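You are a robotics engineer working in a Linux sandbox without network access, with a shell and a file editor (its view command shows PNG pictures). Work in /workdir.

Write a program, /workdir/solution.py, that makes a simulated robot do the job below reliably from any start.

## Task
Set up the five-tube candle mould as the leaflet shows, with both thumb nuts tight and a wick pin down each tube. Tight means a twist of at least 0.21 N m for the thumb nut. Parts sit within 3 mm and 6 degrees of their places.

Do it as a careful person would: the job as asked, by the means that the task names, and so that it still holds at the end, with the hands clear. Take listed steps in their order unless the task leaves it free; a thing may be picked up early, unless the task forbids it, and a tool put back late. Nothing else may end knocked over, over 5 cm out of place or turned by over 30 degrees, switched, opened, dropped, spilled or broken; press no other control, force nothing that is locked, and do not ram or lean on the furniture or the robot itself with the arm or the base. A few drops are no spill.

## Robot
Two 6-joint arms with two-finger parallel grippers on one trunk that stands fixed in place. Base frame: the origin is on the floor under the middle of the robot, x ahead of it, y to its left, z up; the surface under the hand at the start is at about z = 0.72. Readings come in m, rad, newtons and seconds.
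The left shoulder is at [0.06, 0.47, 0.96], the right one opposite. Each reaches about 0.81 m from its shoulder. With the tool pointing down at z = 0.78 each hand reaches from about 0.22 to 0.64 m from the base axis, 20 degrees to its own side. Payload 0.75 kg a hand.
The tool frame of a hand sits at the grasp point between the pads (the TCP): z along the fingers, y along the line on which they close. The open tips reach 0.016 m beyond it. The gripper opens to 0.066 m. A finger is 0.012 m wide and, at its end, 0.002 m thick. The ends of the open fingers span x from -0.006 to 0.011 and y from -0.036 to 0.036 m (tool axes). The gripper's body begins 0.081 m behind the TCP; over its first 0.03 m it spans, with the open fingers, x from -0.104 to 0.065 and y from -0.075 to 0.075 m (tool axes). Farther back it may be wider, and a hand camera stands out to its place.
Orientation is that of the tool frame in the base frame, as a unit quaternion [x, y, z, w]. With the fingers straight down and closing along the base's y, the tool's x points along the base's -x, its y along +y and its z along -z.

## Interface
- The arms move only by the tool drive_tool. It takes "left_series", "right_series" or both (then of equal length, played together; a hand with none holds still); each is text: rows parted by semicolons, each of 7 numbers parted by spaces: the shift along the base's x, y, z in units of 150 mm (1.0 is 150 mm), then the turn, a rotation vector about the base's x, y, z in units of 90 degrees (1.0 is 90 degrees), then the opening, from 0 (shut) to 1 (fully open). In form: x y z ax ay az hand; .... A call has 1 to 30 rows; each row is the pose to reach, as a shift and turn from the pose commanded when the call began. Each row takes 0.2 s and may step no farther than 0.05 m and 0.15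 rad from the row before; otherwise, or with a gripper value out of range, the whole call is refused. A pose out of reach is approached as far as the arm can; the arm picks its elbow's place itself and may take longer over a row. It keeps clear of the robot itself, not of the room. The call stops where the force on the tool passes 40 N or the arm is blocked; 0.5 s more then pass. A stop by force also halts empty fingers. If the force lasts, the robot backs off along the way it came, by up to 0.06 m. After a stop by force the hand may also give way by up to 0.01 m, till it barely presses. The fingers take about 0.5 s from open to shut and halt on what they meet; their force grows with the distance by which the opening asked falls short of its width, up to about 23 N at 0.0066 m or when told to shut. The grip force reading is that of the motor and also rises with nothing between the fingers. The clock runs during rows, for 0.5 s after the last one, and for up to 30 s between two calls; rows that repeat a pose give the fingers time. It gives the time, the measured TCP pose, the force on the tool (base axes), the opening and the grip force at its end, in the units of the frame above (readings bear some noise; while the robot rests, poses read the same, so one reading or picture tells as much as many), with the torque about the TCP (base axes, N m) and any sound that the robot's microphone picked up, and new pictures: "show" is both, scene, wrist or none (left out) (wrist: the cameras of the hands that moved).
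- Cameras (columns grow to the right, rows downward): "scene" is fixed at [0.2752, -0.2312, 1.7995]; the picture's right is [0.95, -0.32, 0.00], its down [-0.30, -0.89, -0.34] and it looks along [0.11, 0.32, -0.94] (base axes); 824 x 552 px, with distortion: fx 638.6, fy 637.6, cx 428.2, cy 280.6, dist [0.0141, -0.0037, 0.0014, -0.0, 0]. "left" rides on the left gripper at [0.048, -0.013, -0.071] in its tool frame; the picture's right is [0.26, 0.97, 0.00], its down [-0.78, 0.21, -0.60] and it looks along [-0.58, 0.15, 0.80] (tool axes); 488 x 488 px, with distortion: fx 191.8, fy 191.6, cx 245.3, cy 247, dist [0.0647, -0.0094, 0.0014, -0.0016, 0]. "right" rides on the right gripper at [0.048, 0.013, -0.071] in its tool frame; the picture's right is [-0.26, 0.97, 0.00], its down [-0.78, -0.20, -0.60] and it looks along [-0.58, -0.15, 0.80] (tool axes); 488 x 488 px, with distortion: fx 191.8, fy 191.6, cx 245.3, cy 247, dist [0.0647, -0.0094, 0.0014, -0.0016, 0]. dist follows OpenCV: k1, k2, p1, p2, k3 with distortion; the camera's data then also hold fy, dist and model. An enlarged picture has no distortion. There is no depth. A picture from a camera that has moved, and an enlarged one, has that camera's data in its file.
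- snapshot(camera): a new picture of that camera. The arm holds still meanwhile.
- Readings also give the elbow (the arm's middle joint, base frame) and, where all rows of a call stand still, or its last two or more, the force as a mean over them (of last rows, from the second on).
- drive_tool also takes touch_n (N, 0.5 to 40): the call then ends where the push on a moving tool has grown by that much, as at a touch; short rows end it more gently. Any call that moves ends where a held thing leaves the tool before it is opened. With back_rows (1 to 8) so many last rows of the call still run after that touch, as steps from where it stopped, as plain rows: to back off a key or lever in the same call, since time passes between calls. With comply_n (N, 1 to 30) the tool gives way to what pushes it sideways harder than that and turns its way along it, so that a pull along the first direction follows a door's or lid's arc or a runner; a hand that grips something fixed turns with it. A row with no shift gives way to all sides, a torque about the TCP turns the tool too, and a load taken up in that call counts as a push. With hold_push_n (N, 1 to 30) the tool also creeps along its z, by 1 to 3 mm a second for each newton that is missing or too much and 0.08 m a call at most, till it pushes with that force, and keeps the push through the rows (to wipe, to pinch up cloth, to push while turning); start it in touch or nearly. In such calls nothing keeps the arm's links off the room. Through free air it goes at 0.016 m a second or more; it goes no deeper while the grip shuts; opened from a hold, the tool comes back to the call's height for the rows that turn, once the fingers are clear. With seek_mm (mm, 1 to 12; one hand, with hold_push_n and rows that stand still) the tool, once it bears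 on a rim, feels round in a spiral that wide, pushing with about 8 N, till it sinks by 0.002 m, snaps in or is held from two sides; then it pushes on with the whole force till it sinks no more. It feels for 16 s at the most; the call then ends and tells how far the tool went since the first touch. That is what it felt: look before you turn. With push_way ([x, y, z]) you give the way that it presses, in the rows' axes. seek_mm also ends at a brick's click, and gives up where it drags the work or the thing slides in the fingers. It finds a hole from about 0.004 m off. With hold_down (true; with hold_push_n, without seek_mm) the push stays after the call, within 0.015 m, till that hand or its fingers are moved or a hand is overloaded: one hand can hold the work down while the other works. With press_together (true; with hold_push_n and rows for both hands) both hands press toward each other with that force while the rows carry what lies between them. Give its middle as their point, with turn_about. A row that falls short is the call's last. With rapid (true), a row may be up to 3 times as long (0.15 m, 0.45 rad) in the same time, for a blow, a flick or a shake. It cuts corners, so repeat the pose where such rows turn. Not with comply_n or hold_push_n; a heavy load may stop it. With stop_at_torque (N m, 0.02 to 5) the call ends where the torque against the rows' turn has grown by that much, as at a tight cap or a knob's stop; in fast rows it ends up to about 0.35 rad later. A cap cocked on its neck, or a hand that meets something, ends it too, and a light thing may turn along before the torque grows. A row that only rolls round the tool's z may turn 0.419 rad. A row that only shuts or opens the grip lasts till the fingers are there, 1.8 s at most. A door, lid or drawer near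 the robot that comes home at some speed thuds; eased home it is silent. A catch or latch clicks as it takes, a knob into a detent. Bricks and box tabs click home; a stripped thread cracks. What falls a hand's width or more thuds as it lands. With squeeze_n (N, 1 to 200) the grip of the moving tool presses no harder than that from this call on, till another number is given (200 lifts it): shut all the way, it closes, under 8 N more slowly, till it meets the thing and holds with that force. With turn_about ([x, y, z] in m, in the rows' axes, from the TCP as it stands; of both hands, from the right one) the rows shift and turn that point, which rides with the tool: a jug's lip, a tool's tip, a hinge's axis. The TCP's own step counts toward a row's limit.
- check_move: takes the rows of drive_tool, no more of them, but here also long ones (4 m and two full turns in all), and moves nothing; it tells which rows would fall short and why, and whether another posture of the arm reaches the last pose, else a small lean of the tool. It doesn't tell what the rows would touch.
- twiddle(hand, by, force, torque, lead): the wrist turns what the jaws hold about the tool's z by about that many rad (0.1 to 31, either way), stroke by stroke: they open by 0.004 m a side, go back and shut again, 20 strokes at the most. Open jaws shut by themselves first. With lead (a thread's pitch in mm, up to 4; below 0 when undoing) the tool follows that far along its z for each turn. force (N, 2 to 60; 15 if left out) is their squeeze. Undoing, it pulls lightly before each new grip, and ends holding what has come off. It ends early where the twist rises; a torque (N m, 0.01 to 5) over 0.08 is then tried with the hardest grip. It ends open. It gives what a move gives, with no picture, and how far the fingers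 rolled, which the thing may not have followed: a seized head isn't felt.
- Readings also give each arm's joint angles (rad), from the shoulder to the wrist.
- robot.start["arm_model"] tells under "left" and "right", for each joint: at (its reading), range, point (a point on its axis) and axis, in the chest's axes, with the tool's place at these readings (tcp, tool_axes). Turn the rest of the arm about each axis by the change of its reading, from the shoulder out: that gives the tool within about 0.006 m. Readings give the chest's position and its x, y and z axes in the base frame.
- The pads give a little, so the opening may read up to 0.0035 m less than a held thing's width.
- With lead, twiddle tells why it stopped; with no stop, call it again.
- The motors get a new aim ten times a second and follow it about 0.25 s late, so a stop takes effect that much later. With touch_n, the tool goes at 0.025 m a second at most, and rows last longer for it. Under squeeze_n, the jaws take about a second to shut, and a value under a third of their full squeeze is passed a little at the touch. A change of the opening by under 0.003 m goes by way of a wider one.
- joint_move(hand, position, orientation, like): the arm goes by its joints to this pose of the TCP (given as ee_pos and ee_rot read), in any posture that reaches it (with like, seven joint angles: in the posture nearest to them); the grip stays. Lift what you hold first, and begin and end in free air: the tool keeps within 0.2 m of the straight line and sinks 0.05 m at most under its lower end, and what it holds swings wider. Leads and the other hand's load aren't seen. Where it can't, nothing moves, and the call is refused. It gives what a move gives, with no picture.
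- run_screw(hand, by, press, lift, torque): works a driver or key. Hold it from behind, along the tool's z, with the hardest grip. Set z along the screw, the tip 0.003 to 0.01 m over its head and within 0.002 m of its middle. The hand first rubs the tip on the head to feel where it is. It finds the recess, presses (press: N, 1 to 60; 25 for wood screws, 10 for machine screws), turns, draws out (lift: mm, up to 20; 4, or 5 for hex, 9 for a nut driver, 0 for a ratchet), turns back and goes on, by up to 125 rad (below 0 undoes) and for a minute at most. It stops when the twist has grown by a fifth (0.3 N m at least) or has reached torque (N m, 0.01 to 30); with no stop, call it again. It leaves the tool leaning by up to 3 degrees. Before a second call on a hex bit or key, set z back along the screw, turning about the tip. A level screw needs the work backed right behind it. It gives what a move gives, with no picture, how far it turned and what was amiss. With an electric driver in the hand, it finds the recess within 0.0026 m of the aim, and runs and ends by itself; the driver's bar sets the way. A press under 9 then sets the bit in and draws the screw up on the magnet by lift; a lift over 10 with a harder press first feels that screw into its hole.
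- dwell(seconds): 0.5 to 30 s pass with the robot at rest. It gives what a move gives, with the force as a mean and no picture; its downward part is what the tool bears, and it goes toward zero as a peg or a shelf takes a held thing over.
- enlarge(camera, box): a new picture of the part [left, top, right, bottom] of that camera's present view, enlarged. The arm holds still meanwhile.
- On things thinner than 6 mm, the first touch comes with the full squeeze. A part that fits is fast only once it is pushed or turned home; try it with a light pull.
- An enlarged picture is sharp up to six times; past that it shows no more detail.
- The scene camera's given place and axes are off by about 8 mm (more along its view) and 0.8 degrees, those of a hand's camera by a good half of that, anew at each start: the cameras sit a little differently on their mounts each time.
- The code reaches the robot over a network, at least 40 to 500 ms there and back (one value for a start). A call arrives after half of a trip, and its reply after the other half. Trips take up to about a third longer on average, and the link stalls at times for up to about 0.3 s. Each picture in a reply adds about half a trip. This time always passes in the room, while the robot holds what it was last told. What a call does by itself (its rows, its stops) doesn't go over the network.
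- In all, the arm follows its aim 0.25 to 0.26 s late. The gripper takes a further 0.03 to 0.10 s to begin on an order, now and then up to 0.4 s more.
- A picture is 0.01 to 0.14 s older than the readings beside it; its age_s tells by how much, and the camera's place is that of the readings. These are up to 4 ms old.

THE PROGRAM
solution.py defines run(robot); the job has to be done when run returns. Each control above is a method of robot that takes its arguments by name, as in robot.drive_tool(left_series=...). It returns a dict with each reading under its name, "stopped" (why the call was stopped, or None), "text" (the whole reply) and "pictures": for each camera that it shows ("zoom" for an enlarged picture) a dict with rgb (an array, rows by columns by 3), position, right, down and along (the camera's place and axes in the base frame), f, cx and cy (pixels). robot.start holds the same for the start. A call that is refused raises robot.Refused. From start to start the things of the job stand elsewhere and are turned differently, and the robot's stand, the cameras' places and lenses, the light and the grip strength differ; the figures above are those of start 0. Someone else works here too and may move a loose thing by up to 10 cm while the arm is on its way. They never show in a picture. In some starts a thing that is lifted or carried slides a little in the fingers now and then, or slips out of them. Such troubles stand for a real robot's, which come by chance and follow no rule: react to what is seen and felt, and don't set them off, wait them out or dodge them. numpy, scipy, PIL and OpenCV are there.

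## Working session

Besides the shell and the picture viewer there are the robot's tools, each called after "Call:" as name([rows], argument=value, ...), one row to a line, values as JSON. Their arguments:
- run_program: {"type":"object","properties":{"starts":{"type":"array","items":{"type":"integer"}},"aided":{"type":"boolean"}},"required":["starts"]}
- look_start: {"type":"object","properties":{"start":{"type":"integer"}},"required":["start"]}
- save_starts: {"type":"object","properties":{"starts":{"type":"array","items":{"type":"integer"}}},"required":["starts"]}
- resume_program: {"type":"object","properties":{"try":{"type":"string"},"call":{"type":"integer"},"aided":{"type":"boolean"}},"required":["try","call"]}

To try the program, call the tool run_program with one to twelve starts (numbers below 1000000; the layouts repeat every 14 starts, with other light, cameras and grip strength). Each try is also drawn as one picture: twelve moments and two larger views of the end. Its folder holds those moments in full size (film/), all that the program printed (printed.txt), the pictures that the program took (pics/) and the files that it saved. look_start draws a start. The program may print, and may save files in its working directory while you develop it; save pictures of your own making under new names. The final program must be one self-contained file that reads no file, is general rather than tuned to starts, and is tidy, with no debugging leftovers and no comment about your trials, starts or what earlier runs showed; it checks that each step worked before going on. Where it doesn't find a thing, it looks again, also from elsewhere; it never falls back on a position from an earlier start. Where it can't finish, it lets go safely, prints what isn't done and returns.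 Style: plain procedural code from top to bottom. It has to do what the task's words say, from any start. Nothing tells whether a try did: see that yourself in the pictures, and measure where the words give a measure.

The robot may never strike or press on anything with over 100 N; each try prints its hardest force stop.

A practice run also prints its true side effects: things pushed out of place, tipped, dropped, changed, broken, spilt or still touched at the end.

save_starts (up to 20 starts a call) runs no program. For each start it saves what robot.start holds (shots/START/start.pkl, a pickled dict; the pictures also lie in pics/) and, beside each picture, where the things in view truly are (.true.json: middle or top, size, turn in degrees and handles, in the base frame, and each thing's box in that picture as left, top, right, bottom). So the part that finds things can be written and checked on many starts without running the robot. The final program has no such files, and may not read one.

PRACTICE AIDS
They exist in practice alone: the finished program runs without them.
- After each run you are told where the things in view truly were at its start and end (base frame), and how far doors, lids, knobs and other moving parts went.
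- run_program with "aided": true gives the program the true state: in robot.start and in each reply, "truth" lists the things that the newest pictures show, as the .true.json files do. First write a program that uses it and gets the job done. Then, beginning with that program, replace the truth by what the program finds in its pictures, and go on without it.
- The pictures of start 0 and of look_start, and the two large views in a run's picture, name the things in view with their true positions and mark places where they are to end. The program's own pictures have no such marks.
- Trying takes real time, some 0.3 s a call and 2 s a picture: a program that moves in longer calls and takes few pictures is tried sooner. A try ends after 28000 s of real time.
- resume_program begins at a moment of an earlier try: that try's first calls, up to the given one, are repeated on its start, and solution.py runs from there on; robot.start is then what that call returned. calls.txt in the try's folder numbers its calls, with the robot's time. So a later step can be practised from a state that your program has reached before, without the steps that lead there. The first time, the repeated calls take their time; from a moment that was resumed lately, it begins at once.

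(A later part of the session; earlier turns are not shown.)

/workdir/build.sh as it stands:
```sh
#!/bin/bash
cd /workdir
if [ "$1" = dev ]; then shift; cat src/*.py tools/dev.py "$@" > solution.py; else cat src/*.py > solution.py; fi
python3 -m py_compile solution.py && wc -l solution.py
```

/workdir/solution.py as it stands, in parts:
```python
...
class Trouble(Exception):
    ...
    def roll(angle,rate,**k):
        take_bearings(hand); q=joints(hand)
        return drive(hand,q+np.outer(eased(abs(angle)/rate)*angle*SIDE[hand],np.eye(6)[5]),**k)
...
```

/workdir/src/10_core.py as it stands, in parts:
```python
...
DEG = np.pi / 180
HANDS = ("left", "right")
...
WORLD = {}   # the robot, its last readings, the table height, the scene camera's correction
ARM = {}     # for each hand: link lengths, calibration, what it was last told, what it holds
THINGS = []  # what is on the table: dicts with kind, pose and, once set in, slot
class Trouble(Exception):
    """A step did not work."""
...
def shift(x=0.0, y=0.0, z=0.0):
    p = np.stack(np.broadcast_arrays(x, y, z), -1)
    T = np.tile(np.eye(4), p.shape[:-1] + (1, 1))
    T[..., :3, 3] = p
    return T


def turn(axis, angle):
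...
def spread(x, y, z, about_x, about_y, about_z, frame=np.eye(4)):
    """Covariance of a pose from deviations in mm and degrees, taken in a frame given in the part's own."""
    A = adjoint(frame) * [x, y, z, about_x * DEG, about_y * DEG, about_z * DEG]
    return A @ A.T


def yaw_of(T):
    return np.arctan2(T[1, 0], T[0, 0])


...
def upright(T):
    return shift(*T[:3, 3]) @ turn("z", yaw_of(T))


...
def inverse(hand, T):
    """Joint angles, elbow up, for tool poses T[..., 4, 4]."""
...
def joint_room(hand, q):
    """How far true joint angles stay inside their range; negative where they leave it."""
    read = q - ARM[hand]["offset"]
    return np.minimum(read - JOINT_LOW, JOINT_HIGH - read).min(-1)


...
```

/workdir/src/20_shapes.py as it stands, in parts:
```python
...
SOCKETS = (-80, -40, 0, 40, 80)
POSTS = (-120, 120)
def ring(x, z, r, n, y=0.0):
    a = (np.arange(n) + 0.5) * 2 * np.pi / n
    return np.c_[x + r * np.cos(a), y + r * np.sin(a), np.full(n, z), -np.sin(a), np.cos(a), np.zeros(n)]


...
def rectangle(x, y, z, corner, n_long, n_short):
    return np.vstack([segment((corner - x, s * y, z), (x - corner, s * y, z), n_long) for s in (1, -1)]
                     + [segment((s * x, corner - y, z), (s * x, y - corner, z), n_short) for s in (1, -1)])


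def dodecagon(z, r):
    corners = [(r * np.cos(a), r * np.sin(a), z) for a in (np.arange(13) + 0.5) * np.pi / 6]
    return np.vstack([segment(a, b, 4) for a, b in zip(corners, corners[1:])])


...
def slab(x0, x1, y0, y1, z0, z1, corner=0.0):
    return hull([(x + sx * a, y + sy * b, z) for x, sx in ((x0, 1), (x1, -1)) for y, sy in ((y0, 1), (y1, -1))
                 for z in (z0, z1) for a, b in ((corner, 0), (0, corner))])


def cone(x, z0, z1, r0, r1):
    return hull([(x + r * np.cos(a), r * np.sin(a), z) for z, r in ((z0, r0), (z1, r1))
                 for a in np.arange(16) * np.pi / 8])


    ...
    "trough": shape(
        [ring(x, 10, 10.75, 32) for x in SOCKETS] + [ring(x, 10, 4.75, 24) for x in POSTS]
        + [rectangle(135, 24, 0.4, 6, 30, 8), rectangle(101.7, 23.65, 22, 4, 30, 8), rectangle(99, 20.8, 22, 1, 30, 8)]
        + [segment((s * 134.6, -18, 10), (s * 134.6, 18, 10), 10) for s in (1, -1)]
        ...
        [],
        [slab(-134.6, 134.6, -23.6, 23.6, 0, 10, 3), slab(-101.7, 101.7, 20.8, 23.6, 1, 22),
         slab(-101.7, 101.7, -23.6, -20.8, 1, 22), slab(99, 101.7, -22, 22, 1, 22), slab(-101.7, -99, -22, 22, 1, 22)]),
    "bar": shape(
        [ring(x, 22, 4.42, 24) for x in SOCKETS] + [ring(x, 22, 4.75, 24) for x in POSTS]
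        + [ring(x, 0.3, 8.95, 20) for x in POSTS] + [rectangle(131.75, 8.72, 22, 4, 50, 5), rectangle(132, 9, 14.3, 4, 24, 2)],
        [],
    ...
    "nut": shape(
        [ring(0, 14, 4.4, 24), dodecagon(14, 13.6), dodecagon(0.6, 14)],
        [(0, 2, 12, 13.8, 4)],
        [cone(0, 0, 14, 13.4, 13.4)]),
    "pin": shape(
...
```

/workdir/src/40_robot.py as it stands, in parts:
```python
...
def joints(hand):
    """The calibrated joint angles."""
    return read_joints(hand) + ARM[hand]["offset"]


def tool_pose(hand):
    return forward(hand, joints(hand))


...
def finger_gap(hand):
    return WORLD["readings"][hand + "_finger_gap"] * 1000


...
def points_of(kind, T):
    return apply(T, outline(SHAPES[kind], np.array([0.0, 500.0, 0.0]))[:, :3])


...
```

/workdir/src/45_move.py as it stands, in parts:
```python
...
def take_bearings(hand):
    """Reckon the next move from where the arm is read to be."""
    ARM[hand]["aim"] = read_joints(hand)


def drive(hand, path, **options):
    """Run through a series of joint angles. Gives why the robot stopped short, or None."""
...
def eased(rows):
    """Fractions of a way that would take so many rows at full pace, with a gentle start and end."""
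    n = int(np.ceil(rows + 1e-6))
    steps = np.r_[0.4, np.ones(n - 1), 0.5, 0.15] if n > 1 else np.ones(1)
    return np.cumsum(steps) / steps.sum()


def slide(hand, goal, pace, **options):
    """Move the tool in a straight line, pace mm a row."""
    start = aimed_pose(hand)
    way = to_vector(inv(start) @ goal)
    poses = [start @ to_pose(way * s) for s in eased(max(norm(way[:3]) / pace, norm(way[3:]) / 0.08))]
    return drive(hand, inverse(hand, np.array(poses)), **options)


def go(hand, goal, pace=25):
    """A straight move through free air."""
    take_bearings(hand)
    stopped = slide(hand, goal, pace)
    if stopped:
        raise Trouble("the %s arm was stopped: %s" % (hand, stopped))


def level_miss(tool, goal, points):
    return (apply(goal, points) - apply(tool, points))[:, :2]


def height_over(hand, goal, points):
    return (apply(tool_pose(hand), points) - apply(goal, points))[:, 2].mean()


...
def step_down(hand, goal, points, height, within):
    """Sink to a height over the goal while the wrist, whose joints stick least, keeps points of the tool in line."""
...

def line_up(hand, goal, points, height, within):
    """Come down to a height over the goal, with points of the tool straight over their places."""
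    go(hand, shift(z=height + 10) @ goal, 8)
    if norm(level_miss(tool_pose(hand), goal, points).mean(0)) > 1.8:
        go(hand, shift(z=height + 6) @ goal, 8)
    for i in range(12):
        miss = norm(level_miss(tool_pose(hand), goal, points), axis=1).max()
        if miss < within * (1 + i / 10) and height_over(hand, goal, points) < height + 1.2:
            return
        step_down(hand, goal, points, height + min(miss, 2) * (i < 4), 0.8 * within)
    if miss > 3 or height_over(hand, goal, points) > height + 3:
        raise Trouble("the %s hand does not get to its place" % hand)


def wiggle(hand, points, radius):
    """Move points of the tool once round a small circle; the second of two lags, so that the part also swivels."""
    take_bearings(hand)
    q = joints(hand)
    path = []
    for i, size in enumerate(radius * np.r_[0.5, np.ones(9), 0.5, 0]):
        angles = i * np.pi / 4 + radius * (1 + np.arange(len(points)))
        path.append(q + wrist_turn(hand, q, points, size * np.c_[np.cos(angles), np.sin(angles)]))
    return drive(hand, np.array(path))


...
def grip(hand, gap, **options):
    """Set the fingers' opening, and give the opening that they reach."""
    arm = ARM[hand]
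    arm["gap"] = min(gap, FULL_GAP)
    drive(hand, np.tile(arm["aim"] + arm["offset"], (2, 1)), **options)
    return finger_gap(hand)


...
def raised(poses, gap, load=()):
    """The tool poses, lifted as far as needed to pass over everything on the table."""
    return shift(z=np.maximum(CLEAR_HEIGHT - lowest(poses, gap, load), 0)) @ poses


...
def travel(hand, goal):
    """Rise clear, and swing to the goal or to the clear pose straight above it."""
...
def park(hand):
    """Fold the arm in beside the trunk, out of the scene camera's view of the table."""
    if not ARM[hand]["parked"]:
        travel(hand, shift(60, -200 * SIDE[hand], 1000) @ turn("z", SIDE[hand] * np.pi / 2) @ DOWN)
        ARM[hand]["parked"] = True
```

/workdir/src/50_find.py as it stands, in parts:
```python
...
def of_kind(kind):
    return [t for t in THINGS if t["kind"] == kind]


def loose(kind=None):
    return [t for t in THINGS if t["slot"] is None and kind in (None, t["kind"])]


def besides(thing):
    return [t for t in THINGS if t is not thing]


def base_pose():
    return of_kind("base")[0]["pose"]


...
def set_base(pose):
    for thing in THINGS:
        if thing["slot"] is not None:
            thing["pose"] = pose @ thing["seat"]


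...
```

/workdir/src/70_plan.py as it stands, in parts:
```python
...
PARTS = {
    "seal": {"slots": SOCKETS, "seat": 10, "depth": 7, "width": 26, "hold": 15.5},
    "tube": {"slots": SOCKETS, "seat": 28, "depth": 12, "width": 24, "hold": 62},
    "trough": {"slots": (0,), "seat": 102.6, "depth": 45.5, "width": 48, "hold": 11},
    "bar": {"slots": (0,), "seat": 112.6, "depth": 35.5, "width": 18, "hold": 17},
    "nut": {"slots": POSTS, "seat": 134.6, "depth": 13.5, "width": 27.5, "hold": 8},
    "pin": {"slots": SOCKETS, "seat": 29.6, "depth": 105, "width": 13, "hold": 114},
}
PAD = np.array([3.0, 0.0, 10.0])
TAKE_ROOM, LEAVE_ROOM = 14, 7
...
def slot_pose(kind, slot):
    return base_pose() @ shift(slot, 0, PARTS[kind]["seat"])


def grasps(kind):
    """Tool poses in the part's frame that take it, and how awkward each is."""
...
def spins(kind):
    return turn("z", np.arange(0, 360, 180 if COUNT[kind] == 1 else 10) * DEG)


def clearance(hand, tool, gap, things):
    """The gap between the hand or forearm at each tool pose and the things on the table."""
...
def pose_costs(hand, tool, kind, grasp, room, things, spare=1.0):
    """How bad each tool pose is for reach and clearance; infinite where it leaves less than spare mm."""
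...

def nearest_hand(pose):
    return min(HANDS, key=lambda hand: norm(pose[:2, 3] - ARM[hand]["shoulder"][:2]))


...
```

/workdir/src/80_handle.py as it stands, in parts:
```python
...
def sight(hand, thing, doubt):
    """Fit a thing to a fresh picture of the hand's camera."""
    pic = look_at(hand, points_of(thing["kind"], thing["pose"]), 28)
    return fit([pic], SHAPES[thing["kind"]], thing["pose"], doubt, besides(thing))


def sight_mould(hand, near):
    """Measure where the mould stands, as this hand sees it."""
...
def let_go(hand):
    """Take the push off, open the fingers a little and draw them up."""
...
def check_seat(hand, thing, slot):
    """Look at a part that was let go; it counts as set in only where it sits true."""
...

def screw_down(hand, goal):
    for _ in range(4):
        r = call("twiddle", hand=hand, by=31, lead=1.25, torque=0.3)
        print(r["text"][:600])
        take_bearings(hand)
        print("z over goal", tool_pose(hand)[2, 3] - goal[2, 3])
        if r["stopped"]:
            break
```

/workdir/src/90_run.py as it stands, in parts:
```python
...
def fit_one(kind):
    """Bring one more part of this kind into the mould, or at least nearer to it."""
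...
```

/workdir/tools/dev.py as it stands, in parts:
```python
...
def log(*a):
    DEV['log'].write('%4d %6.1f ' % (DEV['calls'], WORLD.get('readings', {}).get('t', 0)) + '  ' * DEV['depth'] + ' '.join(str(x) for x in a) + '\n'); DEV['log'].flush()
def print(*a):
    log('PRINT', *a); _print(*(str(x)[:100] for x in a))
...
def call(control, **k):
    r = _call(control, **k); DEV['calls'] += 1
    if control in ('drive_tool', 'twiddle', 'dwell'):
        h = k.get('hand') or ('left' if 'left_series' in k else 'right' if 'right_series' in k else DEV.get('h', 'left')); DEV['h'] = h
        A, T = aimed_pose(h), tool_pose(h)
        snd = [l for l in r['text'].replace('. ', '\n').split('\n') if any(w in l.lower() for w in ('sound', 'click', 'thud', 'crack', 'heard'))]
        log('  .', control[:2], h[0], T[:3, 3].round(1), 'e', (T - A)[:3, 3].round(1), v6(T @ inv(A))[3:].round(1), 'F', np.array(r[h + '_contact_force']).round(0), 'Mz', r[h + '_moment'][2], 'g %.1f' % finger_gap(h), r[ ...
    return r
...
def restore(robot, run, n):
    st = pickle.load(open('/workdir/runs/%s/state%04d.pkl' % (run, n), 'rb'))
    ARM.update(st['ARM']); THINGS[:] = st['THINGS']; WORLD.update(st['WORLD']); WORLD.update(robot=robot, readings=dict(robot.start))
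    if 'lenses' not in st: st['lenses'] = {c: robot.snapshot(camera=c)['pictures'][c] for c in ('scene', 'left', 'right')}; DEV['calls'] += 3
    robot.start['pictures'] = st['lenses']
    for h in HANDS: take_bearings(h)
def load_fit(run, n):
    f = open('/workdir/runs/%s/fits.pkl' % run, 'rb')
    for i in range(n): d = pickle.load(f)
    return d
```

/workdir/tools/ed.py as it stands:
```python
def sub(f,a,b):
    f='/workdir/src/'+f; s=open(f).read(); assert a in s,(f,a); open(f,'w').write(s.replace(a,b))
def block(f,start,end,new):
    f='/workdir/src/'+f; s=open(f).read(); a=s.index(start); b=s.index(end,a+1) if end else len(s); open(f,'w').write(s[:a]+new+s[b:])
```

```bash
cd /workdir; python3 - <<'EOF'
exec(open('tools/ed.py').read())
sub('20_shapes.py','''[ring(x, 10, 10.75, 32) for x in SOCKETS] + [ring(x, 10, 4.75, 24) for x in POSTS]
        + [rectangle(135, 24, 0.4, 6, 30, 8), rectangle(101.7, 23.65, 22, 4, 30, 8), rectangle(99, 20.8, 22, 1, 30, 8)]''','''[ring(x, 10, 10.68, 32) for x in SOCKETS] + [ring(x, 10, 4.2, 24) for x in POSTS]
        + [rectangle(134.8, 24, 0.7, 6, 30, 8), rectangle(101.7, 23.75, 21.8, 4, 30, 8), rectangle(99, 20.25, 21.9, 1, 30, 8)]''')
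sub('20_shapes.py','20.8, 23.6, 1, 22)','20.3, 23.7, 1, 21.8)')
sub('20_shapes.py','-23.6, -20.8, 1, 22), slab(99, 101.7, -22, 22, 1, 22), slab(-101.7, -99, -22, 22, 1, 22)]','-23.7, -20.3, 1, 21.8), slab(99, 101.7, -22, 22, 1, 21.8), slab(-101.7, -99, -22, 22, 1, 21.8)]')
sub('20_shapes.py','[ring(x, 22, 4.75, 24) for x in POSTS]','[ring(x, 22, 4.2, 24) for x in POSTS]')
sub('20_shapes.py','rectangle(131.75, 8.72, 22, 4, 50, 5), rectangle(132, 9, 14.3, 4, 24, 2)','rectangle(131.6, 8.76, 22, 4, 50, 5), rectangle(132, 9, 14.9, 4, 24, 2)')
sub('20_shapes.py','''dodecagon(0.6, 14)],
        [(0, 2, 12, 13.8, 4)],
        [cone(0, 0, 14, 13.4, 13.4)]''','''dodecagon(4.3, 14)],
        [(0, 5, 13, 13.8, 4)],
        [cone(0, 4, 14, 13.4, 13.4)]''')
sub('70_plan.py','"width": 27.5, "hold": 8}','"width": 27.5, "hold": 9.5}')
sub('70_plan.py','PAD = np.array','THREAD, PITCH, TIGHT = 8.5, 1.25, 0.21\nPAD = np.array')
sub('70_plan.py','def nearest_hand','''def plan_strokes(slot):
    """The hand, its grasp, and the angles from and to which it can best turn a nut on its post."""
    best = (-np.inf,)
    for hand in HANDS:
        for grasp, awkward in zip(*grasps("nut")):
            grasp = shift(z=0.5) @ grasp @ shift(x=PAD[0])
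            tools = slot_pose("nut", slot) @ spins("nut") @ grasp
            usable = pose_costs(hand, shift(z=4) @ tools, "nut", grasp, TAKE_ROOM, [t for t in THINGS if t["kind"] != "nut"]) < np.inf
            q = inverse(hand, tools)
            onward = usable & np.roll(usable, -1) & (np.abs(np.roll(q, -1, 0) - q).max(1) < 0.45)
            for first in np.flatnonzero(onward):
                steps = min(np.roll(onward, -first).argmin(), 28)
                if steps / (1 + awkward / 4) > best[0]:
                    best = (steps / (1 + awkward / 4), hand, grasp, (first + steps) * 10 * DEG, first * 10 * DEG)
    if len(best) == 1:
        raise Trouble("no hand can turn the nut")
    return best[1:]


def nearest_hand''')
block('45_move.py','def line_up','def wiggle','''def line_up(hand, goal, points, height, within):
    """Come down to a height over the goal, with points of the tool straight over their places."""
    for _ in range(3):
        go(hand, shift(z=height + 10) @ goal, 8)
        if norm(level_miss(tool_pose(hand), goal, points).mean(0)) > 1.8:
            go(hand, shift(z=height + 6) @ goal, 8)
        for i in range(12):
            miss = norm(level_miss(tool_pose(hand), goal, points), axis=1).max()
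            above = height_over(hand, goal, points) - height
            if above < -2.5:
                break
            if miss < within * (1 + i / 8) and above < 1.2:
                return
            step_down(hand, goal, points, height + min(miss, 2) * (i < 4), 0.8 * within)
    raise Trouble("the %s hand does not get to its place" % hand)


''')
block('45_move.py','def go(','def level_miss','''def go(hand, goal, pace=25):
    """A straight move through free air."""
    for _ in range(2):
        take_bearings(hand)
        stopped = slide(hand, goal, pace)
        if stopped:
            raise Trouble("the %s arm was stopped: %s" % (hand, stopped))
        if norm((goal - tool_pose(hand))[:3, 3]) < 9:
            return
    raise Trouble("the %s arm is held back" % hand)


''')
block('80_handle.py','def screw_down',None,'''def swing(hand, grasp, angle, rise, pace, **options):
    """Turn the hand about the axis of the nut that it has, or would have, in this grasp."""
    take_bearings(hand)
    way = eased(abs(angle) / pace)
    tools = tool_pose(hand) @ inv(grasp) @ turn("z", way * angle) @ shift(z=way * rise) @ grasp
    return drive(hand, inverse(hand, tools), **options)


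def screw_down(thing, slot):
    """Run a nut that stands on its post down the thread, stroke by stroke, and pull it tight."""
    hand, grasp, start, end = plan_strokes(slot)
    park(HANDS[hand == "left"])
    ARM[hand]["gap"] = PARTS["nut"]["width"] + TAKE_ROOM
    height = THREAD
    travel(hand, slot_pose("nut", slot) @ turn("z", start) @ grasp)
    for _ in range(int(1.6 * THREAD / PITCH * 2 * np.pi / (start - end))):
        go(hand, shift(z=height + 14) @ slot_pose("nut", slot) @ turn("z", start) @ grasp, 8)
        sight_mould(hand, slot_pose("nut", slot))
        thing["pose"] = shift(z=height) @ slot_pose("nut", slot)
        found = sight(hand, thing, spread(0.5, 0.5, 2, 0.7, 0.7, 10))
        if found["score"] < 0.36:
            raise Trouble("the nut is not on its post")
        height = (found["pose"] - slot_pose("nut", slot))[2, 3]
        line_up(hand, shift(z=height) @ slot_pose("nut", slot) @ turn("z", start) @ grasp, [PAD], 0.5, 0.7)
        width = grip(hand, 0)
        go(hand, shift(z=-1.5) @ tool_pose(hand))
        advance = PITCH * (start - end) / (2 * np.pi)
        stopped = swing(hand, grasp, end - start, -advance, 0.11 if height > advance + 1 else 0.04, stop_at_torque=0.27)
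        twist = WORLD["readings"][hand + "_moment"][2]
        log("NUT height %.2f width %.1f twist" % (height, width), twist, "base", base_pose()[:2, 3], yaw_of(base_pose()) / DEG)
        if stopped and height < advance + 1.2:
            after_tight(hand, grasp)
        grip(hand, PARTS["nut"]["width"] + TAKE_ROOM)
        if stopped and height < advance + 1.2:
            go(hand, shift(z=25) @ tool_pose(hand), 8)
            sight_mould(hand, slot_pose("nut", slot))
            thing["pose"] = slot_pose("nut", slot)
            return check_seat(hand, thing, slot)
        height -= advance
        thing["pose"] = shift(z=height) @ slot_pose("nut", slot)
        swing(hand, grasp, (start - yaw_of(inv(base_pose()) @ tool_pose(hand) @ inv(grasp)) + 0.5) % (2 * np.pi) - 0.5, 14, 0.13)
    raise Trouble("the nut does not get tight")


''')
EOF
cat > exp/e6.py <<'EOF'

def after_tight(hand,grasp):
    for i in range(16):
        swing(hand,grasp,-0.03,0,0.01); log('ROLL %.3f'%joints(hand)[5], WORLD['readings'][hand+'_moment'],finger_gap(hand),[(t['name'][:5],t['yaw']) for t in call('snapshot',camera=hand)['truth'] if t['name'] in('mould base','thumb nut')])
def main(robot):
    restore(robot,'013_start7',505); hand='right'; slot=-120
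    d=load_fit('013_start7',117); thing=min(loose('nut'),key=lambda t:-norm(t['pose'][:2,3]-[654,-294]))
    thing['in_hand']=inv(d['pic']['tool'])@d['result']['pose']; ARM[hand].update(held=thing,gap=0,parked=False,slack=np.array([0,1,1,0,-1,0.]))
    set_base(upright(load_fit('013_start7',116)['result']['pose']))
    let_go(hand)
    screw_down(thing,slot)
    for i in range(2): fit_one('pin')
EOF
./build.sh dev exp/e6.py
cat > /tmp/t.py <<'EOF'
exec(open('/workdir/tools/off.py').read())
st=pickle.load(open('runs/013_start24/state0190.pkl','rb')); ARM.update(st['ARM']); THINGS[:]=st['THINGS']; WORLD.update(st['WORLD'])
th=loose('seal')[0]
poses,aw=grasps('seal')
for g in poses[[0,1,2,3,4,-5,-4,-3,-2,-1]]:
    tool=th['pose']@spins('seal')@g; hand='left'; gap=40
    high=raised(tool,gap,points_of('seal',inv(g))); q,qh=inverse(hand,tool),inverse(hand,shift(z=10)@high)
    r=np.minimum(joint_room(hand,q),joint_room(hand,qh)); ok=r>.0
    print('%.0f'%(np.arcsin(g[0,2])/DEG),r[ok],(clearance(hand,tool[ok],gap,besides(th)),clearance(hand,tool[ok],gap,of_kind('base'))) if ok.any() else '', pose_costs(hand,shift(z=3)@slot_pose('seal',0)@spins('seal')@g,'seal',g,7,besides(th)).min())
EOF
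python3 /tmp/t.py
```

```text
1569 solution.py
60 []  inf
54 []  inf
48 []  6.8236024435144405
42 []  5.205071688033001
36 []  5.193984839108865
-36 []  5.161171592517283
-42 []  9.757628410788401
-48 []  inf
-54 [0.] (array([-19.96]), array([-19.96])) inf
-60 []  inf
```

Call:
resume_program(try="013_start7", call=533, aided=true)

```text
start 7: the program ran to its end; ended at 1221 s after 161 calls; force stops 0; side effects: none; picture: runs/015_start7/film.png
truly, at the start (base frame, m): mould base middle [0.333, -0.079, 0.794], turned -60.0 degrees; tip seal middle [0.307, 0.254, 0.735], turned 48.0 degrees; mould tube middle [0.606, 0.334, 0.76], turned -163.0 degrees; wick pin middle [0.499, -0.218, 0.785], turned -97.0 degrees; tip seal middle [0.265, 0.337, 0.735], turned -6.0 degrees; mould tube middle [0.423, 0.114, 0.76], turned -15.0 degrees; wick pin middle [0.493, -0.268, 0.785], turned -97.0 degrees; tip seal middle [0.341, 0.109, 0.735], turned 95.0 degrees; mould tube middle [0.554, 0.386, 0.76], turned 88.0 degrees; wick pin middle [0.487, -0.318, 0.785], turned -97.0 degrees; tip seal middle [0.467, 0.294, 0.735], turned -28.0 degrees; mould tube middle [0.454, 0.188, 0.76], turned -174.0 degrees; wick pin middle [0.546, -0.25, 0.785], turned -97.0 degrees; tip seal middle [0.238, 0.142, 0.735], turned 179.0 degrees; mould tube middle [0.391, 0.23, 0.76], turned -125.0 degrees; wick pin middle [0.539, -0.299, 0.785], turned -97.0 degrees
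truly, at the end (base frame, m): mould base middle [0.333, -0.079, 0.794], turned -60.0 degrees; wick pin middle [0.499, -0.218, 0.785], turned -97.0 degrees; mould tube middle [0.374, -0.148, 0.788], turned 44.0 degrees; wick pin middle [0.493, -0.268, 0.785], turned -97.0 degrees; wick pin middle [0.487, -0.318, 0.785], turned -97.0 degrees; mould tube middle [0.354, -0.114, 0.788], turned -174.0 degrees; wick pin middle [0.546, -0.25, 0.785], turned -97.0 degrees; wick pin middle [0.539, -0.299, 0.785], turned -97.0 degrees; pouring trough middle [0.334, -0.079, 0.834], turned 120.0 degrees; pin guide middle [0.334, -0.079, 0.844], turned 120.0 degrees; thumb nut middle [0.394, -0.183, 0.862], turned 60.0 degrees; thumb nut middle [0.652, -0.286, 0.727], turned 88.0 degrees; pin rack middle [0.518, -0.271, 0.745], turned -97.0 degrees; copper tin middle [0.518, -0.525, 0.739], turned -90.0 degrees
  try: globals().get('main', _run)(robot)
         ~~~~~~~~~~~~~~~~~~~~~~~~~~~^^^^^^^
  File "solution.py", line 1569, in main
    for i in range(2): fit_one('pin')
                       ~~~~~~~^^^^^^^
  File "solution.py", line 1539, in fit_one
    return _fit_one(*a)
  File "solution.py", line 1435, in fit_one
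    raise Trouble("no %s is in sight" % kind)
<run_path>.Trouble: no pin is in sight

real 721 cpu 6 sim 1220
```

```bash
cd /workdir && ls && wc -l src/*.py && grep "NUT\|ROLL" runs/015_start7/log.txt | head -100
```

```text
__pycache__
build.sh
exp
pics
runs
shots
solution.py
src
start0
tools
v
  136 src/10_core.py
  138 src/20_shapes.py
  157 src/30_fit.py
  147 src/40_robot.py
  202 src/45_move.py
  150 src/50_find.py
   93 src/60_calibrate.py
  182 src/70_plan.py
  209 src/80_handle.py
   66 src/90_run.py
 1480 total
  19  920.5   NUT height 8.32 width 25.3 twist 0.14 base [337.42 -84.36] 119.47358621525662
  32  949.2   NUT height 7.09 width 25.1 twist 0.11 base [337.48 -84.05] 119.48039153586203
  45  979.9   NUT height 6.24 width 26.6 twist 0.15 base [337.29 -84.38] 119.5028470182411
  58 1011.5   NUT height 5.22 width 25.5 twist 0.05 base [337.37 -84.16] 119.51248204758271
  71 1044.2   NUT height 4.46 width 25.4 twist 0.1 base [337.53 -84.23] 119.48893729144245
  85 1078.8   NUT height 3.51 width 25.8 twist 0.09 base [337.41 -84.32] 119.54697014385137
  97 1107.4   NUT height 2.61 width 25.8 twist 0.15 base [337.3  -84.49] 119.61599655081567
 113 1157.2   NUT height 1.74 width 26.2 twist 0.3 base [337.52 -84.36] 119.64112852569416
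 125 1181.2   NUT height 1.04 width 26.1 twist -0.11 base [337.52 -84.24] 119.64876084467664
 127 1183.1   ROLL -1.659 [0.02, 0.11, 0.35] 24.8 [('mould', -60.0), ('thumb', 70.0), ('thumb', 88.0)]
 129 1185.3   ROLL -1.634 [-0.21, -0.15, 0.44] 25.1 [('mould', -60.0), ('thumb', 69.0), ('thumb', 88.0)]
 131 1187.6   ROLL -1.606 [-0.17, -0.09, 0.56] 25.1 [('mould', -60.0), ('thumb', 68.0), ('thumb', 88.0)]
 133 1189.8   ROLL -1.578 [-0.14, -0.05, 0.58] 25.1 [('mould', -60.0), ('thumb', 67.0), ('thumb', 88.0)]
 135 1192.1   ROLL -1.547 [-0.25, -0.01, 0.63] 25.2 [('mould', -60.0), ('thumb', 66.0), ('thumb', 88.0)]
 137 1194.4   ROLL -1.509 [-0.1, 0.3, 0.51] 25.2 [('mould', -60.0), ('thumb', 64.0), ('thumb', 88.0)]
 139 1196.6   ROLL -1.484 [-0.21, 0.07, 0.59] 25.3 [('mould', -60.0), ('thumb', 64.0), ('thumb', 88.0)]
 141 1198.9   ROLL -1.454 [-0.17, -0.15, 0.47] 25.7 [('mould', -60.0), ('thumb', 63.0), ('thumb', 88.0)]
 143 1201.2   ROLL -1.427 [-0.2, -0.13, 0.52] 25.6 [('mould', -60.0), ('thumb', 63.0), ('thumb', 88.0)]
 145 1203.4   ROLL -1.397 [-0.2, 0.1, 0.52] 25.8 [('mould', -60.0), ('thumb', 62.0), ('thumb', 88.0)]
 147 1205.6   ROLL -1.363 [-0.11, -0.14, 0.57] 25.9 [('mould', -60.0), ('thumb', 62.0), ('thumb', 88.0)]
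 149 1207.9   ROLL -1.333 [-0.13, -0.06, 0.52] 26.0 [('mould', -60.0), ('thumb', 61.0), ('thumb', 88.0)]
 151 1210.1   ROLL -1.297 [-0.07, -0.2, 0.52] 26.1 [('mould', -60.0), ('thumb', 61.0), ('thumb', 88.0)]
 153 1212.3   ROLL -1.270 [-0.09, -0.14, 0.48] 26.200000000000003 [('mould', -60.0), ('thumb', 60.0), ('thumb', 88.0)]
 155 1214.6   ROLL -1.228 [0.13, -0.04, 0.39] 26.200000000000003 [('mould', -60.0), ('thumb', 60.0), ('thumb', 88.0)]
 157 1216.9   ROLL -1.206 [-0.02, -0.15, 0.51] 26.200000000000003 [('mould', -60.0), ('thumb', 60.0), ('thumb', 88.0)]
```

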